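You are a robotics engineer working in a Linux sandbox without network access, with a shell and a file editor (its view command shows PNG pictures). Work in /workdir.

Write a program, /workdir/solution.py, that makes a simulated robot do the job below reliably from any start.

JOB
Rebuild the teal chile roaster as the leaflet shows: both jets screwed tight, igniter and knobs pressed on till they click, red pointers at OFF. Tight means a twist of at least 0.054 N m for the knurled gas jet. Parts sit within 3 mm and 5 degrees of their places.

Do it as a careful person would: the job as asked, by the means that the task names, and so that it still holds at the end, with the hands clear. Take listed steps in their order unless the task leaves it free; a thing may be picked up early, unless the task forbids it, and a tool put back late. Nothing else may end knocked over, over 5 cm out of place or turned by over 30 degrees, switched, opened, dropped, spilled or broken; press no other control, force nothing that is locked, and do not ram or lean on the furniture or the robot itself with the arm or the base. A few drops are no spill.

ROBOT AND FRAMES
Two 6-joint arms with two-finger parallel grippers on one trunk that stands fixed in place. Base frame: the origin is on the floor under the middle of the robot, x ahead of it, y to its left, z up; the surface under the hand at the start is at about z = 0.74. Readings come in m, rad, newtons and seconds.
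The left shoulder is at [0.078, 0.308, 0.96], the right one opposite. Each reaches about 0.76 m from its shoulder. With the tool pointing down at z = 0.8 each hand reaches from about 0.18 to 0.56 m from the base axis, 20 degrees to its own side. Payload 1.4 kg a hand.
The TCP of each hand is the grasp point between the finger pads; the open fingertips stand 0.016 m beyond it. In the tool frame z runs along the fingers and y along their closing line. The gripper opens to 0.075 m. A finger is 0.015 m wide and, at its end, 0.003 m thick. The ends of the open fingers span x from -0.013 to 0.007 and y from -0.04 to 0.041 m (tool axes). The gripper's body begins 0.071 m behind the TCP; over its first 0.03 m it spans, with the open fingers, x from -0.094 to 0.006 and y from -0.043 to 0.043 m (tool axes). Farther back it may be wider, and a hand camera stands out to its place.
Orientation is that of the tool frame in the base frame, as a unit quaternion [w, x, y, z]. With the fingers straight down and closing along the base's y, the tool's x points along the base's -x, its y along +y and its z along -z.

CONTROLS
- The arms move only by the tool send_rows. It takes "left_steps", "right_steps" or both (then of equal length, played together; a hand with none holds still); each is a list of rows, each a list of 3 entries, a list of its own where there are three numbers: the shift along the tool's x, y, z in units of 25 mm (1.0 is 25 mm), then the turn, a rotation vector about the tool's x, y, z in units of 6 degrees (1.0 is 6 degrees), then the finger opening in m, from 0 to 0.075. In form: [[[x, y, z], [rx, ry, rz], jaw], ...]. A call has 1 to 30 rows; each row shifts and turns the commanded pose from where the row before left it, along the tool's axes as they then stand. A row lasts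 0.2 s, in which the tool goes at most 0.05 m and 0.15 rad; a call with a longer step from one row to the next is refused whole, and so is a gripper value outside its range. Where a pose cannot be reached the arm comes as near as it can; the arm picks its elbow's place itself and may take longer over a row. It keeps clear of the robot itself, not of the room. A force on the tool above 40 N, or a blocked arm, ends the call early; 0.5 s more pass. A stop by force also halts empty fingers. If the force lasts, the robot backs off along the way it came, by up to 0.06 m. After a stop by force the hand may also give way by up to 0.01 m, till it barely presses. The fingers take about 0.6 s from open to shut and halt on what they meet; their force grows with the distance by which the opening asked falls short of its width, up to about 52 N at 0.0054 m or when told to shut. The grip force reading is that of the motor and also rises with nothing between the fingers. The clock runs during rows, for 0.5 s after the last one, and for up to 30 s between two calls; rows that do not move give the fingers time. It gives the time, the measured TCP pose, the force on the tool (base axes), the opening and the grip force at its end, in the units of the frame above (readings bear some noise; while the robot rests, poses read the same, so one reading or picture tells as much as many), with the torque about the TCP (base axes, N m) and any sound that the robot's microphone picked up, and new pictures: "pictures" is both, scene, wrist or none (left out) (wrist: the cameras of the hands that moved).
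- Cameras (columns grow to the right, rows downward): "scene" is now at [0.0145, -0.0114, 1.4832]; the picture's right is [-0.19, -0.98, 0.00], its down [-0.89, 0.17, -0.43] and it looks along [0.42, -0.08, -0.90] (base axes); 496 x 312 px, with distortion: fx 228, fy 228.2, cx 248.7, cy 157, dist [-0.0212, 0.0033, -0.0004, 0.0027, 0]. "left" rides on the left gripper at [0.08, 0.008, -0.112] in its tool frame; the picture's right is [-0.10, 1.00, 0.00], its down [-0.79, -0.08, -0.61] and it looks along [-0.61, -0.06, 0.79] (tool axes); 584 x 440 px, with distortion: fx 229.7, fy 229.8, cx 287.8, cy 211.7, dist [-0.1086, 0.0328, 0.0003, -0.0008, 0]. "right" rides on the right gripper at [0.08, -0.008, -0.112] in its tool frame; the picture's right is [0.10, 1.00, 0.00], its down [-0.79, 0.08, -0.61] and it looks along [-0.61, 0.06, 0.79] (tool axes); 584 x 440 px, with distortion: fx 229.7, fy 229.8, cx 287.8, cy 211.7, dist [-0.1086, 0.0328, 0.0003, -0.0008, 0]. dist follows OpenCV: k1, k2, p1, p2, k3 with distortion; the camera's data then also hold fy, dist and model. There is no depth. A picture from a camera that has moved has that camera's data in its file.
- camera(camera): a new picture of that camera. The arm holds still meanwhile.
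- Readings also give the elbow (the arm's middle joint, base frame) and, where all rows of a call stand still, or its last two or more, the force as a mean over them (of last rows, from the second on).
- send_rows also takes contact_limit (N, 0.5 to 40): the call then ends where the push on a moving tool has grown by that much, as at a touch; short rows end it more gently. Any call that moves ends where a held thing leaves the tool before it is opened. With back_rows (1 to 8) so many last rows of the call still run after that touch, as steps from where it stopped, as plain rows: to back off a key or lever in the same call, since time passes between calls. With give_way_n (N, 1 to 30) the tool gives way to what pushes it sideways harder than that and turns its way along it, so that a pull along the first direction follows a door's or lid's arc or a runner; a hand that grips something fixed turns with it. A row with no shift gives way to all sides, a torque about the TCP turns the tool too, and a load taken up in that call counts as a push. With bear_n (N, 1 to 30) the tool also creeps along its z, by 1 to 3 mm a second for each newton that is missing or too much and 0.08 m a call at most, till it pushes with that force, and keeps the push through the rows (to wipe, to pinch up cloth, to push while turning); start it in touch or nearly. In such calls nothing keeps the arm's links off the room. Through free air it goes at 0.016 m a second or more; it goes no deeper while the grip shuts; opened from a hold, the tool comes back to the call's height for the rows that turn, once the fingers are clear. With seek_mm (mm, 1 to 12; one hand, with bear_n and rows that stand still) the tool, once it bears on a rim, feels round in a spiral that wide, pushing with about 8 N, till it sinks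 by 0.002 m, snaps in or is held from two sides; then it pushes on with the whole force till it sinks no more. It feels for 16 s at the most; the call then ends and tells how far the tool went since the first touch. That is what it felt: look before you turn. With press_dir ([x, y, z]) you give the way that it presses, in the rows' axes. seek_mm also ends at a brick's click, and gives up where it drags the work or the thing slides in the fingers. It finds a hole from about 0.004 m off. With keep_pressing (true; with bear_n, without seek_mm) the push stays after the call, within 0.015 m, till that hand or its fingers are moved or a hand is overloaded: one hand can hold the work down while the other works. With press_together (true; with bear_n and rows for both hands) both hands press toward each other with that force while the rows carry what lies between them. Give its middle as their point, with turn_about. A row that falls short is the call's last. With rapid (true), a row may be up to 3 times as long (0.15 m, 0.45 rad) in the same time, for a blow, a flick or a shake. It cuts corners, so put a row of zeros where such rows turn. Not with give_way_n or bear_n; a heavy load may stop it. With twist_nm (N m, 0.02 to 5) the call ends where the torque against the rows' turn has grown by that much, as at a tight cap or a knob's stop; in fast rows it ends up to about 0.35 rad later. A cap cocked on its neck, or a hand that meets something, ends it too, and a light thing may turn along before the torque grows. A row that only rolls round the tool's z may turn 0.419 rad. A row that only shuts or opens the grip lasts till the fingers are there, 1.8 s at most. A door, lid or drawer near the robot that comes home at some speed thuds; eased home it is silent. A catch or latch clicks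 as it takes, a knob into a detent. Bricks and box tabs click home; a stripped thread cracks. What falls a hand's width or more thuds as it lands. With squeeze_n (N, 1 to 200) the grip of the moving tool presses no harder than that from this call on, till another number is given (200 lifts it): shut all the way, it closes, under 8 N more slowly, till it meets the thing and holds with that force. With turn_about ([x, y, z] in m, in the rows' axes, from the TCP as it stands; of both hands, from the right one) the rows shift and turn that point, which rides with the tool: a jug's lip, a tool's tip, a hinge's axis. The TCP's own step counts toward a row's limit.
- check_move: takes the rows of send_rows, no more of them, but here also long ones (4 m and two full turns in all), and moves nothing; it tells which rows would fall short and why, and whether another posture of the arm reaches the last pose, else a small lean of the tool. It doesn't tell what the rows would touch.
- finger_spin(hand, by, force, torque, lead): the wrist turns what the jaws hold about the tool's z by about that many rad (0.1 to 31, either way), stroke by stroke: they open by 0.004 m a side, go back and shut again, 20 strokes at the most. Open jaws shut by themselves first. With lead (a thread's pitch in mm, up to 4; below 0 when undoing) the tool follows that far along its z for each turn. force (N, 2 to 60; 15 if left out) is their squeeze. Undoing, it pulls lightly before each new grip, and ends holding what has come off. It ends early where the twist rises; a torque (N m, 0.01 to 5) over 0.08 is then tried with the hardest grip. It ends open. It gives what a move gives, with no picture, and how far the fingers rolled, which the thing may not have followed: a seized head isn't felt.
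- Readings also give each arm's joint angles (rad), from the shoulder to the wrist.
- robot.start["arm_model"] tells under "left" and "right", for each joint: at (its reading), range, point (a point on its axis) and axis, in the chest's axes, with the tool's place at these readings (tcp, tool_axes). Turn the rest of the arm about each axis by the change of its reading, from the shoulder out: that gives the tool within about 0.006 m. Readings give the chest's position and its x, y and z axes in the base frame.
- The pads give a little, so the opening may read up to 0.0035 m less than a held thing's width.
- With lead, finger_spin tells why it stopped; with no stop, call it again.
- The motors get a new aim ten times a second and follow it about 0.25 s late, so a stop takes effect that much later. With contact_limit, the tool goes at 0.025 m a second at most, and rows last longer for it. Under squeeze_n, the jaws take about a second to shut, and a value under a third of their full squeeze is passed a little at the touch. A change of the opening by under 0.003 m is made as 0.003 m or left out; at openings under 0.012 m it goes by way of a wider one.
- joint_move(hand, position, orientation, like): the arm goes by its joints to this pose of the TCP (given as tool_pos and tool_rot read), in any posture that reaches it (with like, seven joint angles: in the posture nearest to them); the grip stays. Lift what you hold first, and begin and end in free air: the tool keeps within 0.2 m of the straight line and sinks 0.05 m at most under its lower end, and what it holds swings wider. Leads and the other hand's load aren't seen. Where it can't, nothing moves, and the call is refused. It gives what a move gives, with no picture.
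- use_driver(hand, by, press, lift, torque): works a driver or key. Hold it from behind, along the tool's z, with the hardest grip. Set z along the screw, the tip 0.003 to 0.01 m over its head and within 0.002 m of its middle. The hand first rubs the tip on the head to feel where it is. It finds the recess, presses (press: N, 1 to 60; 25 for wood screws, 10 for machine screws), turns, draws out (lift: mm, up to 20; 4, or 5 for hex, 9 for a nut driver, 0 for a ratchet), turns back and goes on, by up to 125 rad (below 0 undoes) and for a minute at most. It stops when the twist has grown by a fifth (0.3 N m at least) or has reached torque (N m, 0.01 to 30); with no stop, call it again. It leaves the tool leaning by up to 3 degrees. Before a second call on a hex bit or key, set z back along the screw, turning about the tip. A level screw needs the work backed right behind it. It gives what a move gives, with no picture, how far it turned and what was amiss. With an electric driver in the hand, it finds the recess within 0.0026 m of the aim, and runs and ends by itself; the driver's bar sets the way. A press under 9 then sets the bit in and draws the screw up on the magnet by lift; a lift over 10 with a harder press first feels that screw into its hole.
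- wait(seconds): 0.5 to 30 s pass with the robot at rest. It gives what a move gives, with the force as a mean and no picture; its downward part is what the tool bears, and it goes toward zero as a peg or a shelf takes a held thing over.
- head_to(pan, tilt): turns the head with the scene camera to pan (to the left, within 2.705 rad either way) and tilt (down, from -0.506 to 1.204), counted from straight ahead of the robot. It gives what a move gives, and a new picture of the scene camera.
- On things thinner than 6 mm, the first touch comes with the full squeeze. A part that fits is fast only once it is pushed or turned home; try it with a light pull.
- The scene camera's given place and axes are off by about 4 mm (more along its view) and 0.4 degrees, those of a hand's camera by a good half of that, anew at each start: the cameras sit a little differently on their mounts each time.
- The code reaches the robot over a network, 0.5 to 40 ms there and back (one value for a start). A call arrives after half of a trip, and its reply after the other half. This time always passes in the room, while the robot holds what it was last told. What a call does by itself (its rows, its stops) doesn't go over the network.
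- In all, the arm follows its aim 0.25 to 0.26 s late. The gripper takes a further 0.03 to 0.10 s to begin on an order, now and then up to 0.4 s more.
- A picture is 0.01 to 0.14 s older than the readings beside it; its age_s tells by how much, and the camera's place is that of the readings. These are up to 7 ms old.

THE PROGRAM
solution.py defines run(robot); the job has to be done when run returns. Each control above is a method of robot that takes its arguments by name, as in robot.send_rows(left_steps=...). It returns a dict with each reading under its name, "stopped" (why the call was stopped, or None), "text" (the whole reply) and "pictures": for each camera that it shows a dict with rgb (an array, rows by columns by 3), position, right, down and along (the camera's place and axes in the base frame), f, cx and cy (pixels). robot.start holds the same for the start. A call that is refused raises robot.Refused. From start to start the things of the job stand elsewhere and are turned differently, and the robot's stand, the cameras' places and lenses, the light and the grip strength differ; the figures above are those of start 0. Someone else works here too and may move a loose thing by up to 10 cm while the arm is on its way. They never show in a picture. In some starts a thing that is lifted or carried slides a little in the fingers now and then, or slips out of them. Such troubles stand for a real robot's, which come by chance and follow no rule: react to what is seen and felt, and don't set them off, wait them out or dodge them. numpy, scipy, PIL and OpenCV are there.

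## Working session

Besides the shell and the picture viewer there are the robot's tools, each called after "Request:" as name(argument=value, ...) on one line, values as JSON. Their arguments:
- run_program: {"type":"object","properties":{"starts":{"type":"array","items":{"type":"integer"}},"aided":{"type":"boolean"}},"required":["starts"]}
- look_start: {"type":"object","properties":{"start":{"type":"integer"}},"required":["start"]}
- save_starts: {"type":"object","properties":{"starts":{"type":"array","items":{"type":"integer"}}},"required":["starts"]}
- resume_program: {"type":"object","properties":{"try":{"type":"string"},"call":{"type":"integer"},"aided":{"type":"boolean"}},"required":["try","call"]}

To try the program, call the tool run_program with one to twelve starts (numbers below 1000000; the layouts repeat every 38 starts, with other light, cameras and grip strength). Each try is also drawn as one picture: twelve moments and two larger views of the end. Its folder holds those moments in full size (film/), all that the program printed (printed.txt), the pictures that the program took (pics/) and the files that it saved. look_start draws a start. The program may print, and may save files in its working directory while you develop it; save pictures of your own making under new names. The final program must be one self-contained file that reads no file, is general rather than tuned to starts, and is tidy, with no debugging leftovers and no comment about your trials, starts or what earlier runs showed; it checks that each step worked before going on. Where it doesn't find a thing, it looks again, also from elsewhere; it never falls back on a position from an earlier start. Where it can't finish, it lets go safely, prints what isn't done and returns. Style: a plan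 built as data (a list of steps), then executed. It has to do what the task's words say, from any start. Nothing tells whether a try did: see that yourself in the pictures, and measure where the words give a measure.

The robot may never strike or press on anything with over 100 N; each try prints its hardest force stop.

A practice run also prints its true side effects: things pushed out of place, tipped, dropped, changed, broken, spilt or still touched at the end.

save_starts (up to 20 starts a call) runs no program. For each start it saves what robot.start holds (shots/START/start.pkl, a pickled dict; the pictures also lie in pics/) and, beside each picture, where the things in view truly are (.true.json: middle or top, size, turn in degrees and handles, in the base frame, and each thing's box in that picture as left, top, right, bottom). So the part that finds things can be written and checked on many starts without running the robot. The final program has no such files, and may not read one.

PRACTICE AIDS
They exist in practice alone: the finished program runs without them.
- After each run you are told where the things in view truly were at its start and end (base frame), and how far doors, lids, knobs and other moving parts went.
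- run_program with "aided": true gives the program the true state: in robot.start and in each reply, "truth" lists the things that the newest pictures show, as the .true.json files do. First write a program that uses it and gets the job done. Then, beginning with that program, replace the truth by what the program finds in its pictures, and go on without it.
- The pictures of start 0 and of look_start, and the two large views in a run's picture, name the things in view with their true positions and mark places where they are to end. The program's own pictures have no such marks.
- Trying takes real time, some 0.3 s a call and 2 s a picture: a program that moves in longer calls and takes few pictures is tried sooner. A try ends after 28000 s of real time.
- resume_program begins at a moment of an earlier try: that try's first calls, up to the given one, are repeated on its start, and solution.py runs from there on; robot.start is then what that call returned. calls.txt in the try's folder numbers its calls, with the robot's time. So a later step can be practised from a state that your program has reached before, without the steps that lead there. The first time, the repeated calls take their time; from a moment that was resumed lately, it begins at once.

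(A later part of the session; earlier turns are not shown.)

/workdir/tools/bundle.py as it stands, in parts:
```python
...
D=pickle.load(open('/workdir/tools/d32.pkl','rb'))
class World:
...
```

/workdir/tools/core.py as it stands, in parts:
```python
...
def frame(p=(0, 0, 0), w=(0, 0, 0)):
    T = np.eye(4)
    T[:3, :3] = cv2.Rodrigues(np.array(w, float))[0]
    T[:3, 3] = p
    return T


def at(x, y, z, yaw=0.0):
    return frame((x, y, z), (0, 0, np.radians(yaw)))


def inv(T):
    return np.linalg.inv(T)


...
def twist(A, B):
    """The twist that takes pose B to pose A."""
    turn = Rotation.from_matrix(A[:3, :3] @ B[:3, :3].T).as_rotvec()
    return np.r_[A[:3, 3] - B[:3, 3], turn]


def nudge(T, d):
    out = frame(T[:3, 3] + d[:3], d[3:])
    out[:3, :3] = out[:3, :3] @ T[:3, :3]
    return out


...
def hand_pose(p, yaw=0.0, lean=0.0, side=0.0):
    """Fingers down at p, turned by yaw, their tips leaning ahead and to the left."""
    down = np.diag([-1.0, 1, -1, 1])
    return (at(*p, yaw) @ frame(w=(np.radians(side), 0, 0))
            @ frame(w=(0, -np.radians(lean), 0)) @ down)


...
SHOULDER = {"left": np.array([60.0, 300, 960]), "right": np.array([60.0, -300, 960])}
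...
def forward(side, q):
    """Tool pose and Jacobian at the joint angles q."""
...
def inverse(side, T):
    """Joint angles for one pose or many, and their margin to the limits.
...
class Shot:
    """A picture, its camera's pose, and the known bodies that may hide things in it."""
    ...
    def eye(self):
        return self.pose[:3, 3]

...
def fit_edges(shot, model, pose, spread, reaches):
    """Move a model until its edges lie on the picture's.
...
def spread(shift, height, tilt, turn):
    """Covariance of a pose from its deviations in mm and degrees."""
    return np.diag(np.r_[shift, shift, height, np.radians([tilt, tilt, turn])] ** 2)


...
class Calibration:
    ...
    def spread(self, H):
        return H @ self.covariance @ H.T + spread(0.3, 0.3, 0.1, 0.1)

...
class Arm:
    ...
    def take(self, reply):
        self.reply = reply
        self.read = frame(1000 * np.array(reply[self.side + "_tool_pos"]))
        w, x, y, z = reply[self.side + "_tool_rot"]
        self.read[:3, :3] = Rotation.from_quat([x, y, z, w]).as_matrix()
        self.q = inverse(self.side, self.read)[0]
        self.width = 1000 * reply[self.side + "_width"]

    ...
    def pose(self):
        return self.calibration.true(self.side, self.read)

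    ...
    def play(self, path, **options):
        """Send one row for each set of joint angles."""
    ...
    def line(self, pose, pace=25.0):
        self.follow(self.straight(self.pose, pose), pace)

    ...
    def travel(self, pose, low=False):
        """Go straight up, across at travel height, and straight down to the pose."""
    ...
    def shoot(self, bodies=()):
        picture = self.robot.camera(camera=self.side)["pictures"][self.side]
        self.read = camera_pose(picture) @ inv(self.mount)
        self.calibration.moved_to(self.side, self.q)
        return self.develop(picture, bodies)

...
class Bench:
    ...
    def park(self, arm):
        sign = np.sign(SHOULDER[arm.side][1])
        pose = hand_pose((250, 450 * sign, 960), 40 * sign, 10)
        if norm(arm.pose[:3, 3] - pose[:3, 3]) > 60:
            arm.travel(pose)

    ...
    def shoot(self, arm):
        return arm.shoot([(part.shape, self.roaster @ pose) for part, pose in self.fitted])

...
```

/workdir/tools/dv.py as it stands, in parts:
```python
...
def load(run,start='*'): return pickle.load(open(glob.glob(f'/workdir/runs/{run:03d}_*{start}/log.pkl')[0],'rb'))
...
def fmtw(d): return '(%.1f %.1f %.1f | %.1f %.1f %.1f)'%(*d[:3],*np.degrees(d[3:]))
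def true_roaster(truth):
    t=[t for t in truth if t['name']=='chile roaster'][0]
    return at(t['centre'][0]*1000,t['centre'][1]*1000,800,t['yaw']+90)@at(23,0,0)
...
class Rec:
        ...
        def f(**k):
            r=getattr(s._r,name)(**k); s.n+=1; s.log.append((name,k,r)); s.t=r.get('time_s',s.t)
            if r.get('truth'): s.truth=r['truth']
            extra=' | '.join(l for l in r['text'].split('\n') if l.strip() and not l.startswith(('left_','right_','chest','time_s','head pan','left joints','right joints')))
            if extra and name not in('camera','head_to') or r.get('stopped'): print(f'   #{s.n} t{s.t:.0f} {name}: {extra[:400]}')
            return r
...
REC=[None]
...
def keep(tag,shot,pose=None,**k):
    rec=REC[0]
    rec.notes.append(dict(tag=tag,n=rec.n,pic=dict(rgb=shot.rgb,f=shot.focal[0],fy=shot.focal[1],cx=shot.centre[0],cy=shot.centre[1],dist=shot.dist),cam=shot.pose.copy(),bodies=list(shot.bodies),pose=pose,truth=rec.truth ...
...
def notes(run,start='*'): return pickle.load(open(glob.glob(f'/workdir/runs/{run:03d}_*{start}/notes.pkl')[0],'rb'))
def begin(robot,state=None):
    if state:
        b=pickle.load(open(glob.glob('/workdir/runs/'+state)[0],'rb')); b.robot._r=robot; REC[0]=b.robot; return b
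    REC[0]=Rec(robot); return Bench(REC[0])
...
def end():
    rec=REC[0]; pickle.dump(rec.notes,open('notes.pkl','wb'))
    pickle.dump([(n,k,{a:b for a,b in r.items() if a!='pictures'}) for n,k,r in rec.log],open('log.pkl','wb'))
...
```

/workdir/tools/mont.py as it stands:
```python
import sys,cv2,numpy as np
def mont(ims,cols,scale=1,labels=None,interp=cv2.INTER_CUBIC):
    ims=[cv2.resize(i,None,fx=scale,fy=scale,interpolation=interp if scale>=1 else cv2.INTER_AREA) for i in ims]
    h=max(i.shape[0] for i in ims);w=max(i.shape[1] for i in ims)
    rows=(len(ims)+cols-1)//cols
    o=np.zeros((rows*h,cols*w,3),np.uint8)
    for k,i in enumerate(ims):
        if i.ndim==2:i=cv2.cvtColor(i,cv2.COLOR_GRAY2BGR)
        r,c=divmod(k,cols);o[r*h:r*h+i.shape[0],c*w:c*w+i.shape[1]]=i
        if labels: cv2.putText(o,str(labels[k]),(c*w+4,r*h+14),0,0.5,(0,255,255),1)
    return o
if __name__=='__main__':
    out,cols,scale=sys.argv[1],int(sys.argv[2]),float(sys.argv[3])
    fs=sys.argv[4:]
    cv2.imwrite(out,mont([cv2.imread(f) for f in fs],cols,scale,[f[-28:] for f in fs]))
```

```bash
cd /workdir; cat > tools/hier.py <<'E'
import sys; sys.path.insert(0,'/workdir/tools')
from bundle2 import *
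from scipy.optimize import least_squares
np.set_printoptions(precision=1,suppress=True,linewidth=190)
G={}
for s in D:
    for o in pickle.load(open(f'/workdir/tools/b32_{s}.pkl','rb')): o['q']=inverse(o['side'],o['read'])[0]; G.setdefault((s,o['side']),[]).append(o)
del D
def model(side,q,x):
    return frame(x[6:9])@forward(side,q+x[:6])[0]@frame(x[9:12],x[12:15])
if __name__=='__main__':
  for name,sig in(('all',np.r_[[.1]*6,[50]*3,[4]*3,[.01]*3]),('tool',np.r_[[.1]*6,[2]*3,[50]*3,[.01]*3])):
    print(name)
    for (s,side),O in G.items():
        def res(x): return np.concatenate([np.linalg.cholesky(inv(o['noise']+spread(.5,.5,.15,.15))).T@twist(o['true'],model(side,o['q'],x*sig)) for o in O]+[x])
        r=least_squares(res,np.zeros(15)); x=r.x*sig
        E=np.array([twist(o['true'],model(side,o['q'],x)) for o in O])
        print(s,side[0],len(O),'cost %.0f'%r.cost,'off',np.degrees(x[:6]),'base',x[6:9],'tool',x[9:12],np.degrees(x[12:]),'rms',fmtw(np.sqrt((E**2).mean(0))))
E
python tools/hier.py
```

```text
all
1 l 10 cost 125 off [-0.2  0.5 -2.1  3.9 -1.8  2.4] base [ 14.2  -2.7 -12.3] tool [ 8.7  6.8 -8.6] [-1.2  0.7 -0.1] rms (1.4 1.6 2.7 | 0.2 0.4 0.3)
1 r 9 cost 19 off [-0.8  0.   0.3  0.9  0.4  0.6] base [ 4.7  2.3 -6. ] tool [ 0.7  1.9 -7.4] [-0.5 -0.4 -0. ] rms (0.4 1.6 0.5 | 0.2 0.3 0.1)
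4 l 11 cost 34 off [ 0.3 -0.1 -0.3 -0.9 -0.8 -2.1] base [-4.2  2.4 -5.8] tool [ 1.2 -0.3 -4.7] [ 0.2 -0.5 -0. ] rms (0.5 0.7 1.1 | 0.3 0.3 0.2)
6 l 8 cost 456 off [  0.6 -11.7   1.5   0.8  -1.1  -3.4] base [-28.5 -12.8 -76.9] tool [-2.6 12.7  8.3] [-0.9  1.3 -0.2] rms (4.6 3.8 3.6 | 0.6 1.2 0.5)
6 r 9 cost 10 off [-0.3 -0.1  0.2 -0.7  0.1 -1. ] base [-1.8  0.8 -3.2] tool [ 0.4  1.9 -4. ] [-0.4 -0.3 -0. ] rms (0.3 1.1 0.4 | 0.1 0.2 0.1)
7 l 11 cost 35 off [ 0.4 -0.5  0.2  0.3 -1.3 -1.8] base [ 2.8  3.9 -6.4] tool [ 2.2 -0.8 -4.7] [-0.  -0.3 -0. ] rms (0.4 0.8 1.1 | 0.3 0.2 0.3)
7 r 9 cost 15 off [ 0.1 -0.2  0.4 -0.8 -1.7 -0.4] base [-2.6  5.4 -4.9] tool [ 0.4  0.6 -7.3] [-0.1 -0.2 -0. ] rms (0.6 0.9 0.5 | 0.2 0.2 0.1)
9 l 11 cost 20 off [-0.8  0.  -0.9  3.8  2.5  0.7] base [11.4 -1.  -9.5] tool [ 1.5 -0.9 -3.4] [ 0.2 -0.4  0. ] rms (0.3 1.1 0.8 | 0.2 0.2 0.1)
11 l 11 cost 26 off [-0.3 -0.2  0.1  1.7  0.6  2.4] base [ 8.9 -1.6 -7.1] tool [ 2.2 -0.1 -6.1] [ 0.1 -0.3  0. ] rms (0.5 0.7 1.0 | 0.2 0.3 0.1)
11 r 8 cost 17 off [-0.7  0.3  0.6  1.8  1.4  3.9] base [10.5 -3.  -6.8] tool [ 1.3  0.1 -8.9] [-0.2 -0.5  0. ] rms (0.3 0.7 0.6 | 0.2 0.3 0.1)
12 l 10 cost 23 off [ 0.3 -0.1 -0.4  2.1 -0.3 -2.3] base [ 7.3  1.2 -7.2] tool [ 2.  -1.3 -5.1] [-0.  -0.6 -0. ] rms (0.6 0.7 0.8 | 0.2 0.5 0.1)
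12 r 8 cost 18 off [-0.4 -0.5  0.5  1.9  0.9 -1.3] base [ 10.3  -0.8 -10.5] tool [ 1.3  1.8 -8.8] [-0.7 -0.5 -0. ] rms (0.3 0.8 0.4 | 0.2 0.3 0.1)
17 l 11 cost 20 off [-0.8 -0.1  0.5 -0.9  3.4  0. ] base [-0.1 -3.2 -2.1] tool [ 1.9 -1.1 -4.1] [-0.1  0.1  0. ] rms (0.8 0.9 0.6 | 0.2 0.3 0.1)
17 r 9 cost 19 off [ 0.3 -0.6  0.6 -0.2 -1.   3.2] base [ 1.9  0.1 -6.9] tool [ 1.8  0.6 -6.3] [ 0.7 -0.4  0. ] rms (0.6 0.8 0.4 | 0.2 0.3 0.1)
tool
1 l 10 cost 145 off [-0.1  1.6 -2.4  2.9 -1.9  2.3] base [11.2 -1.1 -3.3] tool [ 9.4  5.6 -7.2] [-1.3  1.   0. ] rms (1.3 2.1 2.6 | 0.2 0.4 0.3)
1 r 9 cost 20 off [-0.9  0.6  0.7 -0.3  0.5  0.4] base [ 3.   2.4 -1.1] tool [ 0.6  2.2 -9.3] [-0.4 -0.2  0. ] rms (0.6 1.5 0.6 | 0.2 0.3 0.1)
4 l 11 cost 39 off [ 0.3  0.  -0.1 -1.2 -0.8 -2.1] base [-3.9  2.5 -3.6] tool [ 1.2 -0.5 -4.5] [ 0.2 -0.5 -0. ] rms (0.6 0.7 1.2 | 0.3 0.3 0.2)
6 l 8 cost 735 off [ -0.3 -11.8  14.5 -11.6  -1.6  -4.3] base [-20.7  -0.1 -21.4] tool [-4.3  9.3  7.2] [-1.7  1.3 -0. ] rms (7.2 3.3 4.2 | 0.4 1.2 0.5)
6 r 9 cost 10 off [-0.3  0.1  0.7 -1.2  0.1 -1. ] base [-1.5  0.6 -1.3] tool [ 0.4  2.1 -5. ] [-0.4 -0.2 -0. ] rms (0.5 1.1 0.4 | 0.1 0.2 0.1)
7 l 11 cost 39 off [ 0.4 -0.1  0.2 -0.1 -1.2 -1.8] base [ 1.9  3.8 -2.7] tool [ 2.4 -1.3 -4.2] [ 0.  -0.3 -0. ] rms (0.5 0.8 1.1 | 0.3 0.3 0.3)
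7 r 9 cost 17 off [ 0.3 -0.2  1.9 -2.4 -1.7 -0.3] base [-1.5  4.3 -0.8] tool [ 0.6  0.5 -9.6] [-0.1 -0.1 -0. ] rms (0.5 1.0 0.5 | 0.2 0.3 0.1)
9 l 11 cost 36 off [-0.7  0.8 -1.4  3.2  2.5  0.8] base [ 8.8  0.1 -3.1] tool [ 2.1 -2.  -1.7] [ 0.2 -0.1  0. ] rms (0.5 1.3 0.6 | 0.1 0.2 0.1)
11 l 11 cost 35 off [-0.2  0.5 -0.1  0.9  0.6  2.5] base [ 7.  -0.7 -2. ] tool [ 2.6 -1.  -5.9] [ 0.1 -0.1  0. ] rms (0.7 1.0 0.9 | 0.2 0.2 0.2)
11 r 8 cost 24 off [-1.2  1.4  0.7  0.3  1.5  3.4] base [ 6.  -1.  -2.2] tool [  0.6   0.8 -13.2] [-0.2 -0.3  0. ] rms (0.6 1.1 0.7 | 0.1 0.3 0.1)
12 l 10 cost 30 off [ 0.3  0.5 -0.4  1.3 -0.3 -2.2] base [ 5.6  1.6 -2.4] tool [ 2.1 -2.  -5.2] [ 0.  -0.4 -0. ] rms (0.8 0.8 0.8 | 0.2 0.5 0.1)
12 r 8 cost 26 off [-0.9  0.9  0.4  0.4  1.1 -1.8] base [ 5.8  0.3 -3.2] tool [  1.    3.5 -11.7] [-0.6 -0.3 -0. ] rms (0.6 1.2 0.5 | 0.2 0.3 0.1)
17 l 11 cost 21 off [-0.9 -0.   0.6 -1.1  3.3  0. ] base [-0.2 -2.4 -1. ] tool [ 2.1 -1.4 -4.2] [-0.2  0.2  0. ] rms (0.8 0.9 0.6 | 0.2 0.3 0.1)
17 r 9 cost 19 off [ 0.2 -0.   1.1 -1.3 -1.   3.2] base [ 0.5  0.4 -2.2] tool [ 1.6  0.6 -7.8] [ 0.7 -0.3  0. ] rms (0.7 0.8 0.5 | 0.2 0.3 0.1)
```

```bash
cd /workdir; cat > /tmp/a.py <<'E'
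import sys; sys.path.insert(0,'/workdir/tools')
from hier import *
def model(side,q,x):
    J=forward(side,q)[1]; lev=np.r_[0,np.abs(J[2,1:4]-[J[2,3],J[2,3],0]),-J[2,4],0]/300
    S=frame(SHOULDER[side])
    return S@frame(x[6:9],x[15:18])@inv(S)@forward(side,q+x[:6]+x[18:24]*(q-Q0)+x[24:30]*lev)[0]@frame(x[9:12],x[12:15])
base=np.r_[[.1]*6,[60]*3,[5]*3,[.01]*3,[1e-4]*15]
for name,idx,v in(('baserot',slice(15,18),.2),('gain',slice(18,24),.2),('sag',slice(24,30),.2),('all',slice(15,30),.1)):
    sig=base.copy(); sig[idx]=v; print(name)
    for (s,side),O in G.items():
        if (s,side) not in((6,'left'),(1,'left'),(4,'left'),(7,'left')): continue
        def res(x): return np.concatenate([np.linalg.cholesky(inv(o['noise']+spread(.5,.5,.15,.15))).T@twist(o['true'],model(side,o['q'],x*sig)) for o in O]+[x])
        r=least_squares(res,np.zeros(30)); x=r.x*sig
        E=np.array([twist(o['true'],model(side,o['q'],x)) for o in O])
        print(s,side[0],len(O),'cost %.0f'%r.cost,'off',np.degrees(x[:6]),'base',x[6:9],'tool',x[9:12],np.degrees(x[12:15]),np.degrees(x[idx]),'rms',fmtw(np.sqrt((E**2).mean(0))))
for o in G[6,'left']: print(o['tag'],fmt(o['read']),fmtw(twist(o['true'],o['read'])))
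L=load(32,'start6')
for n,k,r in L[1:30]:
    if n=='send_rows':
        w,x,y,z=r['left_tool_rot']; T=frame(1000*np.array(r['left_tool_pos'])); T[:3,:3]=Rotation.from_quat([x,y,z,w]).as_matrix()
        print(np.degrees(r['left_joint angles']),np.degrees(inverse('left',T)[0]),r['left_wrist_force'])
E
python /tmp/a.py
```

```text
baserot
1 l 10 cost 115 off [-0.   2.1 -2.5  4.  -1.7  2.4] base [12.5 -1.4 -9.9] tool [ 7.5  6.5 -7.3] [-1.4  0.5 -0. ] [-0.5 -1.1 -0.2] rms (1.3 1.5 2.6 | 0.3 0.5 0.3)
4 l 11 cost 22 off [ 0.1  0.4 -0.4 -0.9 -1.4 -2.1] base [-4.7  2.  -6.7] tool [ 1.4  0.8 -5.1] [ 0.  -0.4 -0. ] [ 0.3 -0.6  0.3] rms (0.4 0.6 0.9 | 0.3 0.2 0.2)
6 l 8 cost 407 off [  0.1 -12.5   1.6   1.2  -0.2  -3.2] base [-27.6 -13.1 -76. ] tool [-4.  11.   8.5] [-0.8  1.  -0.1] [-0.7  1.   0.4] rms (4.4 4.1 3.0 | 0.5 1.2 0.5)
7 l 11 cost 24 off [ 0.1  0.8 -0.   0.3 -1.7 -1.9] base [ 1.6  4.1 -6.1] tool [ 1.9  0.2 -4.4] [-0.3 -0.3 -0. ] [ 0.2 -1.1  0.3] rms (0.5 0.7 1.1 | 0.1 0.2 0.2)
gain
1 l 10 cost 78 off [-0.2 -4.2  0.4  4.3 -1.8  2.4] base [ 16.2  -4.7 -26.1] tool [ 3.6  8.3 -6.6] [-1.2  0.8 -0.1] [-0.4  2.3 -0.4 -0.2  1.9  0.7] rms (2.0 0.9 1.8 | 0.2 0.4 0.2)
4 l 11 cost 25 off [ 0.3 -0.4  0.7 -2.1 -0.7 -2.1] base [-3.3  2.5 -3.4] tool [ 1.8 -0.5 -4.2] [ 0.2 -0.1 -0. ] [ 0.  -0.5 -0.7 -0.1 -8.1  0.2] rms (0.4 0.6 0.8 | 0.3 0.3 0.2)
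6 l 8 cost 216 off [ 1.   0.4 -7.4 10.8  1.  -3. ] base [-40.6 -14.5 -82.1] tool [ 5.2  3.2 -2. ] [ 1.5  0.1 -0.1] [ -0.9  -1.2  14.4  -0.1 -10.5   0.6] rms (3.9 2.7 2.4 | 0.5 0.8 0.5)
7 l 11 cost 29 off [ 0.4 -1.6  1.5 -0.7 -1.1 -1.9] base [ 5.1  3.6 -8.1] tool [ 2.1 -0.8 -5.5] [ 0.  -0.1 -0. ] [ 0.2  0.2 -0.5  0.2 -4.2  0.4] rms (0.5 0.7 1.1 | 0.2 0.2 0.2)
sag
1 l 10 cost 75 off [-0.2 -9.9  6.1  5.8 -1.6  2.4] base [ 17.6  -4.2 -34.8] tool [  5.2   7.3 -11.1] [-1.1  0.9 -0. ] [ 0.   4.8 -8.7 -1.2 -0.2  0. ] rms (1.6 1.1 2.0 | 0.3 0.3 0.3)
4 l 11 cost 29 off [ 0.3 -0.7 -0.9 -1.6 -0.7 -2.1] base [-3.1  2.2 -6.1] tool [ 1.2 -0.5 -5.7] [ 0.3 -0.2 -0. ] [-0.   0.   2.1 -0.4  1.9  0. ] rms (0.4 0.6 1.0 | 0.3 0.3 0.2)
6 l 8 cost 380 off [ 0.6  6.4 23.5  5.6 -0.2 -3.4] base [-30.7 -13.  -84.7] tool [ 3.2 10.3  7.8] [-0.1  1.3 -0.1] [ -0.   -9.7 -35.3  -2.7   5.5   0. ] rms (4.7 3.0 3.0 | 0.5 1.0 0.4)
7 l 11 cost 33 off [ 0.4 -2.3  0.8  0.2 -1.3 -1.8] base [ 3.6  3.6 -9.6] tool [ 1.7 -0.6 -5.1] [-0.  -0.2 -0. ] [-0.   0.8 -0.1 -0.2  0.1  0. ] rms (0.5 0.7 1.1 | 0.3 0.2 0.3)
all
1 l 10 cost 51 off [-0.1 -0.6  6.4  3.6 -1.8  2.3] base [ 17.  -3. -23.] tool [ 3.5  7.1 -6.5] [-1.1  0.9 -0. ] [ 0.1 -0.1 -0.1 -0.4  3.5 -1.7 -0.3  1.3  0.6  0.  -2.8 -7.5 -0.9  0.5  0. ] rms (1.1 0.8 1.8 | 0.2 0.3 0.2)
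4 l 11 cost 18 off [ 0.1 -0.8  0.3 -1.3 -1.3 -2.1] base [-5.6  2.1 -6.7] tool [ 1.2  0.7 -4. ] [ 0. -0. -0.] [ 0.4 -0.3  0.1 -0.3 -0.1 -0.2 -0.1 -3.6  0.3  0.   0.4 -0.6  0.2  0.7  0. ] rms (0.3 0.6 0.8 | 0.3 0.2 0.2)
6 l 8 cost 156 off [ 0.5 -1.9 -7.2  8.3  1.8 -3. ] base [-33.5 -11.6 -72.9] tool [ 5.3 -0.  -4. ] [ 1.4 -0.5 -0. ] [ -1.1  -1.1   0.5   0.   -2.2  14.6  -0.7 -12.9  -0.   -0.    1.1   8.6  -7.7  -1.9   0. ] rms (3.6 2.2 1.7 | 0.4 0.8 0.4)
7 l 11 cost 21 off [ 0.2 -0.4  2.2 -0.2 -1.6 -1.9] base [ 3.6  3.5 -9.7] tool [ 1.6  0.2 -5.4] [-0.1 -0.1 -0. ] [ 0.2 -0.8  0.2  0.1  0.7 -0.2  0.3 -0.   0.3 -0.  -0.3 -1.5  0.2  0.8  0. ] rms (0.4 0.6 1.1 | 0.2 0.2 0.2)
roaster (523.6 2.4 908.3 | yaw -32.1 tilt 29.3) (-15.0 -10.3 16.2 | -6.3 -5.9 3.4)
roaster (522.6 1.7 885.9 | yaw 62.1 tilt 21.0) (-21.0 -7.2 23.6 | -8.6 -7.6 3.4)
survey (572.0 287.8 873.2 | yaw -5.3 tilt 17.3) (-29.3 -0.5 8.5 | -1.7 -8.7 3.5)
survey (431.3 264.1 886.2 | yaw 16.6 tilt 8.0) (-28.6 -0.4 -21.3 | -0.1 -4.7 4.3)
close (628.8 376.7 775.6 | yaw 7.5 tilt 26.9) (-9.7 0.8 16.2 | -1.3 -8.3 4.7)
close (497.4 371.1 788.2 | yaw 58.5 tilt 3.6) (-5.9 2.2 0.9 | 1.5 -7.4 4.1)
close (489.6 270.1 784.9 | yaw 40.6 tilt 4.8) (-4.9 -1.2 -1.8 | -0.6 -8.3 4.2)
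close (518.3 210.0 802.2 | yaw -50.8 tilt 4.0) (-7.8 -4.3 2.8 | -2.3 -7.5 3.9)
[-28.9   4.7   0.   96.7  78.9  90.7 -28.7] [ 29.  -85.2  82.9  92.6   0.6  28.7] [0.9, 0.0, 0.2]
[ 13.  -13.1   0.  131.7  61.2  90.1 -77. ] [ -13.  -103.   117.9   74.9    0.    77. ] [-0.6, 0.0, 0.8]
[32.8 48.3  0.  53.3 48.5 90.4  0.6] [-32.8 -41.8  39.6  62.1   0.4  -0.5] [-4.1, 3.2, 0.8]
[32.8 49.   0.  53.3 48.5 90.4  0.6] [-32.8 -40.9  39.3  62.4   0.4  -0.6] [-3.8, 3.0, 1.3]
[ 39.1  56.1   0.   45.5  58.6  98.1 -56.4] [-39.1 -33.9  31.7  72.4   8.1  56.5] [-7.7, 6.1, -0.5]
[ 39.1  56.1   0.   46.1  58.3  98.2 -56.4] [-39.1 -33.9  32.3  72.1   8.1  56.4] [-11.0, 9.6, -1.8]
[ 1.3 52.6  0.  51.8 58.2 88.9 -4.2] [ -1.3 -37.3  37.8  72.   -1.1   4.2] [-6.0, -0.2, -0.5]
[ 1.4 52.6  0.  51.9 58.2 88.9 -4.2] [ -1.4 -37.2  37.9  72.2  -1.1   4.2] [-15.8, 0.0, -2.7]
[ 5.5 42.7  0.  68.1 75.6 88.8 -3.8] [ -5.4 -47.3  54.4  89.3  -1.2   3.8] [-4.9, 0.6, -0.6]
[ 5.5 43.   0.  68.7 76.3 88.8 -3.8] [ -5.4 -47.   55.   90.   -1.3   3.8] [-9.5, 1.4, -1.9]
[ 6.2 64.1  0.  56.1 11.4 89.1 -4.8] [ -6.2 -25.9  42.4  25.1  -1.    4.8] [-11.0, 1.7, 0.4]
[ 6.2 63.2  0.  56.3 11.7 89.1 -4.8] [ -6.2 -26.7  42.4  25.5  -0.9   4.9] [-13.8, 2.3, 1.1]
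[-7.5 65.1  0.  52.9 35.4 89.  -4.7] [  7.5 -24.8  39.   49.2  -1.1   4.8] [-8.9, -0.6, -0.2]
[-7.6 65.1  0.  52.8 35.3 89.  -4.7] [  7.6 -24.9  39.   49.   -1.1   4.7] [-3.1, -0.4, 0.3]
[-9.2 62.7  0.  53.5 66.9 88.7 -4.6] [  9.2 -27.2  39.6  80.8  -1.3   4.7] [-10.6, -2.4, 1.4]
[-9.2 62.8  0.  53.5 67.  88.7 -4.6] [  9.2 -27.2  39.8  80.8  -1.3   4.7] [-10.6, -2.1, 0.1]
[-15.9  42.4   0.   93.6  52.4  88.6  -4.5] [ 15.9 -47.7  79.9  66.1  -1.3   4.4] [0.5, 0.0, 0.8]
[-15.9  42.5   0.   93.5  52.6  88.7  -4.6] [ 15.9 -47.5  79.8  66.3  -1.4   4.5] [-4.9, -1.4, 0.6]
[ 4.  60.8  0.  58.4 65.3 88.4 -4.9] [ -4.  -29.1  44.6  79.1  -1.6   4.9] [8.2, -0.1, -1.6]
```

```bash
cd /workdir; cat > solution.py <<'E'
import sys; sys.path.insert(0,'/workdir/tools')
from dv import *
import core
def run(robot):
    b=begin(robot); L,R=b.arms; rb=REC[0]
    try:
        core.TRAVEL_HEIGHT=945
        for arm in b.arms: b.park(arm)
        rb.head_to(pan=0,tilt=0.95); truth=list(rb.truth); pickle.dump(truth,open('truth.pkl','wb')); lane=true_roaster(truth)[1,3]
        def P(r,az,z,lean,roll=0):
            p=SHOULDER['left']*[1,1,0]+[r*np.cos(np.radians(az)),r*np.sin(np.radians(az)),z]
            return hand_pose(p,az,lean)@at(0,0,0,roll)
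        def shot(tag):
            s=L.shoot(); keep(tag,s,L.pose,read=L.read.copy(),q=L.q.copy(),cmd=L.command.copy(),t=rb.t,F=L.reply['left_wrist_force'],Tq=L.reply['left_torque'])
        def go(*a):
            L.line(P(*a),40); L.play([L.command]); shot(str(a))
        az=np.degrees(np.arctan2(lane+230-300,450))
        L.travel(P(400,az,900,10)); L.play([L.command]); shot('first')
        for r in(440,480,500): go(r,az,900,10)
        for w in(1,5): L.take(rb.wait(seconds=w)); shot('wait')
        for r in(470,440,400,350,300,250): go(r,az,900,10)
        go(480,az,900,10)
        for w in(1,5): L.take(rb.wait(seconds=w)); shot('wait')
        go(400,az,900,10)
        for z in(950,860): go(400,az,z,10)
        for lean in(0,20,30,40): go(400,az,880,lean)
        for r in(480,560,620): go(r,az,880,40)
        go(480,az,880,25)
        for a in(-25,-40): go(480,a,880,25)
        go(400,-40,880,10); go(330,-45,880,10); go(400,-40,880,10,50); go(400,-40,880,10,-50); go(400,-40,880,10)
        go(400,az,900,10)
    finally: end()
E
```

```text
(no output)
```

Request:
run_program(starts=[6,1], aided=true)

```text
start 6: the program crashed; ended at 26 s after 22 calls; force stops 0; side effects: none; picture: runs/033_start6/film.png
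truly, at the start (base frame, m): chile roaster middle [0.558, -0.006, 0.779], turned -92.0 degrees; burner body middle [0.72, 0.212, 0.767], turned 164.0 degrees; large flame ring middle [0.647, 0.367, 0.753], turned -90.0 degrees; large flame cover middle [0.498, 0.365, 0.752], turned -90.0 degrees; small flame ring middle [0.385, 0.387, 0.747], turned 158.0 degrees; small flame cover middle [0.489, 0.259, 0.753], turned 175.0 degrees; pan support middle [0.466, -0.289, 0.784], turned -176.0 degrees; pan support middle [0.468, -0.329, 0.784], turned -176.0 degrees; pan support middle [0.47, -0.369, 0.784], turned -176.0 degrees; pan support middle [0.473, -0.409, 0.784], turned -176.0 degrees; roasting screen middle [0.622, -0.3, 0.758], turned -90.0 degrees; knurled gas jet middle [0.418, -0.192, 0.77], turned -86.0 degrees; knurled gas jet middle [0.463, -0.189, 0.77], turned -86.0 degrees; gas knob middle [0.521, 0.198, 0.76], turned 7.0 degrees; gas knob middle [0.382, 0.281, 0.754], turned 124.0 degrees; mill spindle middle [0.445, 0.498, 0.838], turned -90.0 degrees
truly, at the end (base frame, m): chile roaster middle [0.558, -0.006, 0.779], turned -92.0 degrees; burner body middle [0.72, 0.212, 0.767], turned 164.0 degrees; large flame ring middle [0.647, 0.367, 0.753], turned -90.0 degrees; large flame cover middle [0.498, 0.365, 0.752], turned -90.0 degrees; small flame ring middle [0.385, 0.387, 0.747], turned 158.0 degrees; small flame cover middle [0.489, 0.259, 0.753], turned 175.0 degrees; pan support middle [0.466, -0.289, 0.784], turned -176.0 degrees; pan support middle [0.468, -0.329, 0.784], turned -176.0 degrees; pan support middle [0.47, -0.369, 0.784], turned -176.0 degrees; pan support middle [0.473, -0.409, 0.784], turned -176.0 degrees; roasting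 screen middle [0.622, -0.3, 0.758], turned -90.0 degrees; knurled gas jet middle [0.418, -0.192, 0.77], turned -86.0 degrees; knurled gas jet middle [0.463, -0.189, 0.77], turned -86.0 degrees; spark igniter middle [0.5, -0.221, 0.746], turned -39.0 degrees; gas knob middle [0.521, 0.198, 0.76], turned 7.0 degrees; gas knob middle [0.382, 0.281, 0.754], turned 124.0 degrees
   #22 t26 send_rows: stops so far: 1 | stopped in row 4 (left hand): the arm was blocked; the commanded pose is now the measured one
Traceback (most recent call last):
  File "solution.py", line 21, in run
    for r in(470,440,400,350,300,250): go(r,az,900,10)
                                       ~~^^^^^^^^^^^^^
  File "solution.py", line 16, in go
    L.line(P(*a),40); L.play([L.command]); shot(str(a))
    ~~~~~~^^^^^^^^^^
  File "/workdir/tools/core.py", line 720, in line
    self.follow(self.straight(self.pose, pose), pace)
    ~~~~~~~~~~~^^^^^^^^^^^^^^^^^^^^^^^^^^^^^^^^^^^^^^
  File "/workdir/tools/core.py", line 712, in follow
    self.play(np.transpose([np.interp(times, marks, joint) for joint in path.T]))
    ~~~~~~~~~^^^^^^^^^^^^^^^^^^^^^^^^^^^^^^^^^^^^^^^^^^^^^^^^^^^^^^^^^^^^^^^^^^^^
  File "/workdir/tools/core.py", line 699, in play
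    raise Trouble(f"the {self.side} arm stopped: {self.reply['stopped']}")
core.Trouble: the left arm stopped: stopped in row 4 (left hand): the arm was blocked; the commanded pose is now the measured one

start 1: the program ran to its end; ended at 93 s after 99 calls; force stops 0; side effects: none; picture: runs/033_start1/film.png
truly, at the start (base frame, m): chile roaster middle [0.61, 0.001, 0.779], turned -90.0 degrees; burner body middle [0.763, 0.207, 0.767], turned -91.0 degrees; large flame ring middle [0.718, 0.36, 0.753], turned -88.0 degrees; large flame cover middle [0.548, 0.365, 0.752], turned -90.0 degrees; small flame ring middle [0.6, 0.181, 0.753], turned 127.0 degrees; small flame cover middle [0.401, 0.355, 0.747], turned -110.0 degrees; pan support middle [0.514, -0.285, 0.784], turned -180.0 degrees; pan support middle [0.514, -0.325, 0.784], turned -180.0 degrees; pan support middle [0.514, -0.365, 0.784], turned -180.0 degrees; pan support middle [0.514, -0.405, 0.784], turned -180.0 degrees; roasting screen middle [0.672, -0.3, 0.758], turned -90.0 degrees; knurled gas jet middle [0.472, -0.185, 0.77], turned -90.0 degrees; knurled gas jet middle [0.518, -0.185, 0.77], turned -90.0 degrees; spark igniter middle [0.443, -0.264, 0.746], turned 89.0 degrees; gas knob middle [0.524, 0.19, 0.76], turned -151.0 degrees; gas knob middle [0.495, 0.259, 0.76], turned -125.0 degrees
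truly, at the end (base frame, m): chile roaster middle [0.61, 0.001, 0.779], turned -90.0 degrees; burner body middle [0.763, 0.207, 0.767], turned -91.0 degrees; large flame ring middle [0.718, 0.36, 0.753], turned -88.0 degrees; large flame cover middle [0.548, 0.365, 0.752], turned -90.0 degrees; small flame ring middle [0.6, 0.181, 0.753], turned 127.0 degrees; small flame cover middle [0.401, 0.355, 0.747], turned -110.0 degrees; pan support middle [0.514, -0.285, 0.784], turned -180.0 degrees; pan support middle [0.514, -0.325, 0.784], turned -180.0 degrees; pan support middle [0.514, -0.365, 0.784], turned -180.0 degrees; pan support middle [0.514, -0.405, 0.784], turned -180.0 degrees; roasting screen middle [0.672, -0.3, 0.758], turned -90.0 degrees; knurled gas jet middle [0.472, -0.185, 0.77], turned -90.0 degrees; knurled gas jet middle [0.518, -0.185, 0.77], turned -90.0 degrees; spark igniter middle [0.443, -0.264, 0.746], turned 89.0 degrees; gas knob middle [0.524, 0.19, 0.76], turned -151.0 degrees; gas knob middle [0.495, 0.259, 0.76], turned -125.0 degrees
```

```bash
cd /workdir; cat > tools/sweep.py <<'E'
import sys; sys.path.insert(0,'/workdir/tools')
from bundle2 import *
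np.set_printoptions(precision=1,suppress=True,linewidth=190)
run,s=int(sys.argv[1]),int(sys.argv[2]); N=notes(run,f'start{s}'); W=World(D[s]['truth']); O=pickle.load(open(f'/workdir/tools/b32_{s}.pkl','rb'))
handcam=O[0]['handcam']; E=inv(O[3]['read'])@O[3]['true']; out=[]; del D
for n in N:
    read=n['read']; hand=read@E; S=Shot(n['pic'],hand@handcam,[(n['bodies'][0][0],hand)])
    class Mv:
        def measure(_,shot,pose,reach): return W.measure(shot,pose@inv(hand),reach)
    rng=np.random.default_rng(0); C=spread(10,10,2,1); f=None
    for k in range(16):
        try: g=fit_edges(S,Mv(),nudge(hand,rng.multivariate_normal(np.zeros(6),C)*(k>0)),C,(16,12,10,8,6,4,3,2,2))
        except ValueError: continue
        if f is None or g.score>f.score and g.count>100: f=g
        if f.score>.56: break
    true=hand@inv(f.pose)@hand; e=twist(true,read); R=read[:3,:3]; q=inverse('left',read)[0]
    if f.score>.45: E=inv(read)@true; out.append(dict(side='left',tag=n['tag'],read=read,true=true,noise=inv(f.information/6+1e-4*np.eye(6))+spread(.5,.5,.1,.1),cmd=n['cmd'],t=n['t']))
    print('%3.0f'%n['t'],n['tag'].replace('np.float64','')[:4],'%.2f %4d'%(f.score,f.count),np.degrees(q).round().astype(int),'dq',np.degrees(inverse('left',true)[0]-q),'e',e[:3],np.degrees(e[3:]@R),'cmd-q',np.degrees(n['cmd']-q),flush=True)
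pickle.dump(out,open(f'/workdir/tools/sw{run}_{s}.pkl','wb'))
E
(python tools/sweep.py 33 6 > /tmp/b1.txt & python tools/sweep.py 33 1 > /tmp/b2.txt; wait); cat /tmp/b1.txt; echo; cat /tmp/b2.txt; python - <<'E'
import sys; sys.path.insert(0,'/workdir/tools')
from dv import *
L=load(33,'start6')
for n,k,r in L[-8:]:
    if 'left_joint angles' in r: print(n,r['time_s'],r['left_tool_pos'],np.degrees(r['left_joint angles']),r['left_wrist_force'])
print(L[-1][1]); print(L[-1][2]['text'])
E
```

```text
  7 firs 0.14  855 [ -9 -60  70  70   0   0] dq [ -7.3 -10.2  28.9 -27.5   8.4 -11. ] e [-36.6 -25.3 -54.3] [-5.6 -9.9 -4.5] cmd-q [-0.2  0.5  0.  -0.3  0.2 -0.2]
  9 (440 0.14  795 [-10 -51  55  75   0   0] dq [ -1.7 -10.1  29.3 -25.3   2.9  -7.8] e [-33.9  -4.2 -54.1] [-2.1 -6.3 -6.2] cmd-q [-0.2  0.8 -1.3  0.8  0.2 -0.1]
 12 (480 0.14  761 [-10 -37  31  86   0   0] dq [ -4.2 -12.6  35.2 -27.9   6.3  -8.4] e [-28.3 -17.  -55. ] [-4.9 -5.9 -4.5] cmd-q [-0.1  0.3  0.7 -0.4  0.2 -0.1]
 14 (500 0.12  755 [-10 -24  11  96   0   0] dq [ -4.4 -14.2  35.8 -23.8   4.1  -8.7] e [-27.1 -26.3 -39.2] [-3.3 -2.5 -4.4] cmd-q [-0.1 -2.5  0.  -1.   0.2 -0.1]
 16 wait 0.12  770 [-10 -25  11  95   0   0] dq [  1.2 -22.7  49.7 -32.7  -1.2  -3.9] e [-36.6   9.3 -33.8] [ 1.1 -5.7 -4.9] cmd-q [-0.1 -1.3  0.  -0.2  0.2 -0.1]
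 21 wait 0.63  806 [-10 -25  11  95   0   0] dq [ -0.1 -26.3  49.9 -31.2  -0.2  -4.1] e [-38.8   1.7  -7.7] [ 0.5 -7.6 -4. ] cmd-q [-0.  -1.5  0.  -0.3  0.2 -0.1]
 24 (470 0.09  821 [-10 -42  40  81   0   0] dq [ -0.6 -14.5  27.6 -18.7   0.5  -3.7] e [-31.3  -0.7 -12.3] [-0.2 -5.6 -3.1] cmd-q [-0.   1.4 -1.4  1.5  0.1 -0.1]

  5 firs 0.66  760 [ -9 -60  69  71   0   0] dq [ 0.3  2.4 -3.6  4.2 -0.7  2.8] e [-2.   2.6 -0.1] [0.8 2.9 2.4] cmd-q [ 0.  -0.1  1.1 -0.6  0.  -0.1]
  7 (440 0.69  796 [ -9 -51  55  76   0   0] dq [ 0.3  3.5 -5.7  5.7 -0.8  2.7] e [-1.7  2.7 -0.1] [0.8 3.4 2.4] cmd-q [ 0.   0.6 -0.6  0.4  0.  -0.1]
  9 (480 0.67  874 [ -9 -38  32  85   0   0] dq [ 0.4  4.7 -8.4  7.  -0.8  2.8] e [-3.   3.3 -0.9] [0.9 3.2 2.4] cmd-q [ 0.   0.6 -0.7  0.7  0.  -0.1]
 12 (500 0.66  899 [ -9 -28  14  91   0   0] dq [ 0.3  2.1 -2.6  3.9 -0.8  2.8] e [-9.1  4.1 -6.5] [0.8 3.4 2.4] cmd-q [ 0.1  1.3 -2.6  4.1  0.  -0.1]
 13 wait 0.66  888 [ -9 -28  14  91   0   0] dq [ 0.3  1.8 -2.5  3.7 -0.8  2.8] e [-7.9  4.1 -4.6] [0.8 3.  2.4] cmd-q [ 0.1  1.4 -2.5  4.3  0.  -0. ]
 19 wait 0.66  887 [ -9 -28  14  91   0   0] dq [ 0.3  1.7 -2.4  3.7 -0.8  2.8] e [-8.   4.1 -4.6] [0.8 3.  2.4] cmd-q [ 0.1  1.4 -2.4  4.3  0.  -0. ]
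 21 (470 0.67  884 [ -9 -40  37  84   0   0] dq [ 0.3  4.  -9.5  6.1 -0.9  2.8] e [6.4 0.8 9.5] [0.8 0.6 2.6] cmd-q [ 0.  -1.1  1.2 -1.  -0.   0. ]
 23 (440 0.69  788 [ -9 -50  54  76   0   0] dq [ 0.3  3.5 -5.8  5.7 -0.8  2.7] e [-2.   2.2 -0.2] [0.8 3.5 2.4] cmd-q [ 0.1 -0.4  0.3 -0.5 -0.1  0. ]
 26 (400 0.63  745 [ -9 -59  69  70   0   0] dq [ 0.2  2.3 -3.5  4.2 -0.7  2.7] e [-2.7  1.8 -0.1] [0.8 3.  2.5] cmd-q [ 0.1 -0.2  0.2 -0.4 -0.1  0. ]
 28 (350 0.66  594 [ -9 -70  85  66   0   0] dq [ 0.1  1.2 -1.2  2.3 -0.7  2.5] e [-4.2  1.5 -1.7] [0.7 2.3 2.4] cmd-q [ 0.1 -0.4  0.3 -0.4 -0.1  0.1]
 30 (300 0.59  503 [ -9 -81  98  63   0   0] dq [ 0.2  1.6 -1.8  3.  -0.7  2.6] e [-4.3  1.5  0. ] [0.8 2.8 2.4] cmd-q [ 0.2 -0.3  0.5 -0.7 -0.1  0.1]
 32 (250 0.60  405 [ -9 -91 109  62   0   0] dq [ 0.7  2.5 -2.3  3.1 -1.3  3.2] e [-2.   2.1 -0. ] [1.2 3.2 2.5] cmd-q [ 0.2 -0.7  0.8 -0.5 -0.1  0.2]
 36 (480 0.67  877 [ -9 -38  33  84   0   0] dq [ 0.2  4.6 -8.2  6.9 -0.9  2.8] e [-3.1  1.8 -1. ] [0.9 3.2 2.5] cmd-q [-0.   1.3 -1.7  1.2 -0.   0. ]
 37 wait 0.67  877 [ -9 -38  33  84   0   0] dq [ 0.2  4.6 -8.3  6.9 -0.8  2.8] e [-3.1  1.8 -1. ] [0.9 3.2 2.5] cmd-q [-0.   1.3 -1.7  1.2 -0.   0. ]
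 43 wait 0.66  878 [ -9 -38  33  84   0   0] dq [ 0.2  4.6 -8.2  6.9 -0.9  2.8] e [-3.1  1.8 -1.1] [0.9 3.2 2.5] cmd-q [-0.   1.2 -1.7  1.2 -0.   0. ]
 46 (400 0.64  744 [ -9 -60  70  70   0   0] dq [ 0.2  2.3 -3.5  4.2 -0.6  2.6] e [-2.7  1.6  0. ] [0.7 3.  2.5] cmd-q [ 0.1 -0.1 -0.  -0.1 -0.   0.1]
 48 (400 0.69  807 [ -9 -60  60  81   0   0] dq [ 0.3  2.6 -3.7  4.1 -0.9  2.8] e [-2.4  2.3 -0.7] [0.9 3.  2.5] cmd-q [ 0.1 -0.2  0.   0.2 -0.   0.1]
 50 (400 0.64  681 [ -9 -58  75  62   0   0] dq [ 0.1  1.5 -2.2  3.1 -0.6  2.6] e [-3.2  1.7 -0.9] [0.6 2.4 2.4] cmd-q [ 0.1  0.3  0.2 -0.  -0.   0.1]
 52 (400 0.67  666 [ -9 -49  58  81   0   0] dq [ 0.1  2.1 -3.6  3.8 -0.5  2.5] e [-1.5  1.1  1.9] [0.6 2.3 2.4] cmd-q [ 0.   0.5 -0.3  0.2 -0.   0. ]
 55 (400 0.61  768 [ -9 -67  86  51   0   0] dq [ 0.2  2.5 -3.6  4.6 -0.7  2.8] e [-2.3  1.7 -2. ] [0.7 3.5 2.6] cmd-q [ 0.1 -0.3  0.3 -0.5 -0.1  0.1]
 57 (400 0.63  810 [ -9 -75  99  36   0   0] dq [ 0.1  2.4 -3.   4.1 -0.6  2.7] e [-2.4  1.1 -5.4] [0.7 3.5 2.6] cmd-q [ 0.  -0.3  0.1 -0.1  0.   0.1]
 59 (400 0.59  904 [ -9 -80 111  20   0   0] dq [ 0.3  2.3 -2.2  3.2 -0.9  2.9] e [-2.   1.9 -8.7] [0.8 3.3 2.7] cmd-q [ 0.1 -0.5  0.6 -0.7 -0.   0.2]
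 62 (480 0.58  852 [ -9 -66  90  25   0   0] dq [ 0.2  2.4 -2.9  3.9 -0.7  2.8] e [-1.5  1.6 -9.3] [0.7 3.3 2.7] cmd-q [ 0.   0.5 -0.1 -0.2 -0.   0.1]
 64 (560 0.68  500 [ -9 -49  64  34   0   0] dq [ 0.3  2.1 -2.2  2.8 -0.8  2.5] e [ -2.3   2.7 -11.3] [0.7 2.6 2.3] cmd-q [ 0.1  0.9 -1.   0.8  0.   0.1]
 66 (620 0.67  320 [ -9 -31  31  49   0   0] dq [ 0.5  2.4 -2.7  2.7 -1.3  2.8] e [ -2.8   3.9 -13. ] [1.1 2.3 2.4] cmd-q [-0.   0.5 -0.2  0.4  0.   0.1]
 69 (480 0.63  916 [ -9 -54  67  52   0   0] dq [ 0.3  3.  -4.5  5.1 -0.8  2.8] e [-2.2  2.4 -5.2] [0.7 3.6 2.5] cmd-q [ 0.2 -0.6  1.1 -0.7 -0.1  0.2]
 72 (480 0.65  798 [-25 -54  67  52   0   0] dq [ 1.1  1.7 -1.6  2.5 -1.   3.7] e [-0.5  9.8 -8. ] [0.7 2.6 2.7] cmd-q [-0.1 -0.1  0.6 -0.1  0.   0.3]
 74 (480 0.78  398 [-40 -54  67  52   0   0] dq [ 1.3  1.  -0.9  3.2 -0.8  4. ] e [-0.5 15.2 -6.2] [0.4 3.3 2.8] cmd-q [-0.1 -0.3  0.7 -0.4  0.1  0.1]
 77 (400 0.58  378 [-40 -58  72  66   0   0] dq [ 1.2  1.6 -1.3  2.7 -0.3  3.9] e [ 1.7 12.6 -4.6] [0.2 2.9 2.7] cmd-q [-0.1 -0.6  0.8 -0.3  0.  -0. ]
 79 (330 0.55  319 [-45 -73  94  60   0   0] dq [ 1.2  2.3 -1.9  3.1  0.1  3.4] e [ 3.  10.5 -4. ] [-0.2  3.4  2.3] cmd-q [-0.  -0.4  0.3 -0.1 -0.   0.2]
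 82 (400 0.85  346 [-45 -62  78  64   1  45] dq [ 1.5  1.  -1.6  4.3 -0.7  4.3] e [ 0.6 14.3 -0.2] [3.1 2.2 2.9] cmd-q [ 0.2  0.3  0.1 -0.1  0.1  0.3]
 87 (400 0.61  543 [-35 -61  77  64  -1 -45] dq [ 1.   1.2 -0.8  2.2  0.1  4. ] e [-1.5 12.2 -4.7] [-1.9  1.7  3. ] cmd-q [ 0.2 -0.8  0.6 -0.2  0.1 -0.2]
 90 (400 0.59  386 [-40 -59  72  66   0   0] dq [ 1.3  1.6 -1.4  2.8 -0.2  3.8] e [ 1.9 12.6 -4.2] [0.1 2.9 2.6] cmd-q [ 0.  -0.   0.4 -0.3  0.1  0.4]
 93 (400 0.63  758 [ -9 -60  70  70   0   0] dq [ 0.   2.6 -4.   4.6 -0.6  2.6] e [-2.3  0.6  0.4] [0.7 3.1 2.6] cmd-q [ 0.4  0.1 -0.1  0.1 -0.   0. ]
wait 15.8 [0.5488, 0.2165, 0.8894] [ 9.7 65.1  0.  24.3 82.1 89.8 -0.1] [9.7, -1.3, 0.9]
wait 21.4 [0.5475, 0.2166, 0.8877] [ 9.7 65.1  0.  24.8 82.  89.8 -0.1] [8.5, -1.2, -0.3]
send_rows 23.0 [0.5268, 0.2216, 0.9047] [ 9.5 48.4  0.  52.1 68.1 89.9 -0.2] [-10.8, 2.1, -2.4]
send_rows 23.7 [0.5253, 0.2207, 0.9051] [ 9.7 47.8  0.  53.3 67.5 90.  -0.1] [-12.5, 2.3, -2.0]
send_rows 25.6 [0.4851, 0.2275, 0.8828] [ 9.7 40.6  0.  70.8 60.7 90.  -0.1] [-7.0, 0.8, -2.5]
{'left_steps': [[[0.10372096572966256, 0.0006622431624759884, -0.07138222483508344], [0.003715501968909286, -0.06025481254832903, 0.0009468768330599811], 0.075], [[0.3170348586698901, 0.0007807924004782763, -0.12673470437483503], [0.0053809659126634315, -0.08809854794579079, 0.0014396859039807622], 0.075], [[0.5209898124810616, -0.001210529343431972, -0.017208404135812996], [-0.006258357051750499, 0.10214730877348256, -0.0016482049082379062], 0.075], [[0.23900755522127837, -0.0004752512157892852, -0.004306668904473554], [-0.002837975646379219, 0.04620606201648075, -0.0007382330648376439], 0.075]]}
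time_s: 25.6
left_tool_pos: [0.4851, 0.2275, 0.8828]
left_tool_rot: [0.069, 0.085, 0.994, -0.006]
left_wrist_force: [-7.0, 0.8, -2.5]
left_torque: [-0.03, -0.02, 0.01]
left_width: 0.0751
left_grip_force: 0.2
left_joint angles: [0.169, 0.709, 0.0, 1.236, 1.059, 1.571, -0.002]
left_elbow: [0.249, 0.268, 1.16]
right_tool_pos: [0.249, -0.4488, 0.96]
right_tool_rot: [0.08, 0.339, 0.937, -0.029]
right_wrist_force: [-0.3, 0.1, -0.9]
right_torque: [0.04, 0.02, 0.0]
right_width: 0.0751
right_grip_force: 0.1
right_joint angles: [-0.668, -0.108, 0.0, 1.991, 1.087, 1.576, 0.026]
right_elbow: [0.0531, -0.2951, 1.222]
left joints allow a turn about the tool's z of: [2.094, -2.094]
chest position: [0.0002, -0.0, 0.96]
chest axes: [[1.0, 0.0, 0.0], [0.0, 1.0, 0.0], [0.0, 0.0, 1.0]]
head pan, tilt: [0.002, 0.948]
stops so far: 1
stopped in row 4 (left hand): the arm was blocked; the commanded pose is now the measured one
```

```bash
cd /workdir; sed -i "s/E=inv(O\[3\]\['read'\])@O\[3\]\['true'\]/E=inv(O[6]['read'])@O[6]['true']/; s/C=spread(10,10,2,1)/C=spread(14,14,2,1)/; s/range(16)/range(30)/" tools/sweep.py; python tools/sweep.py 33 6
```

```text
  7 firs 0.69  842 [ -9 -60  70  70   0   0] dq [  0.1  -8.3  11.4 -11.5  -0.4  -4. ] e [-1.9 -3.4  5.8] [ 0.6 -8.4 -4. ] cmd-q [-0.2  0.5  0.  -0.3  0.2 -0.2]
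  9 (440 0.65  828 [-10 -51  55  75   0   0] dq [ -0.1  -9.1  13.8 -12.8  -0.2  -4.1] e [-2.9 -4.   6. ] [ 0.5 -8.2 -4. ] cmd-q [-0.2  0.8 -1.3  0.8  0.2 -0.1]
 12 (480 0.66  752 [-10 -37  31  86   0   0] dq [  0.  -14.9  26.4 -20.6  -0.4  -4.4] e [-9.  -2.8  1.9] [ 0.7 -9.2 -4.3] cmd-q [-0.1  0.3  0.7 -0.4  0.2 -0.1]
 14 (500 0.13  741 [-10 -24  11  96   0   0] dq [ 2.8 -6.   6.1 -3.4  2.4 -0.5] e [ 5.6 30.  23.8] [-2.8 -3.3 -3.3] cmd-q [-0.1 -2.5  0.  -1.   0.2 -0.1]
 16 wait 0.30  545 [-10 -25  11  95   0   0] dq [ -3.2 -16.4  27.4 -22.4   5.4  -5.7] e [ 10.1 -19.5  18.7] [ -4.  -11.8  -3.1] cmd-q [-0.1 -1.3  0.  -0.2  0.2 -0.1]
 21 wait 0.63  806 [-10 -25  11  95   0   0] dq [ -0.1 -26.3  50.  -31.3  -0.2  -4.1] e [-38.9   1.7  -7.7] [ 0.5 -7.6 -4. ] cmd-q [-0.  -1.5  0.  -0.3  0.2 -0.1]
 24 (470 0.09  812 [-10 -42  40  81   0   0] dq [ -3.   -6.1  15.8 -11.5   2.5  -5.5] e [-17.2 -17.9 -22.6] [-1.8 -2.  -2.6] cmd-q [-0.   1.4 -1.4  1.5  0.1 -0.1]
```

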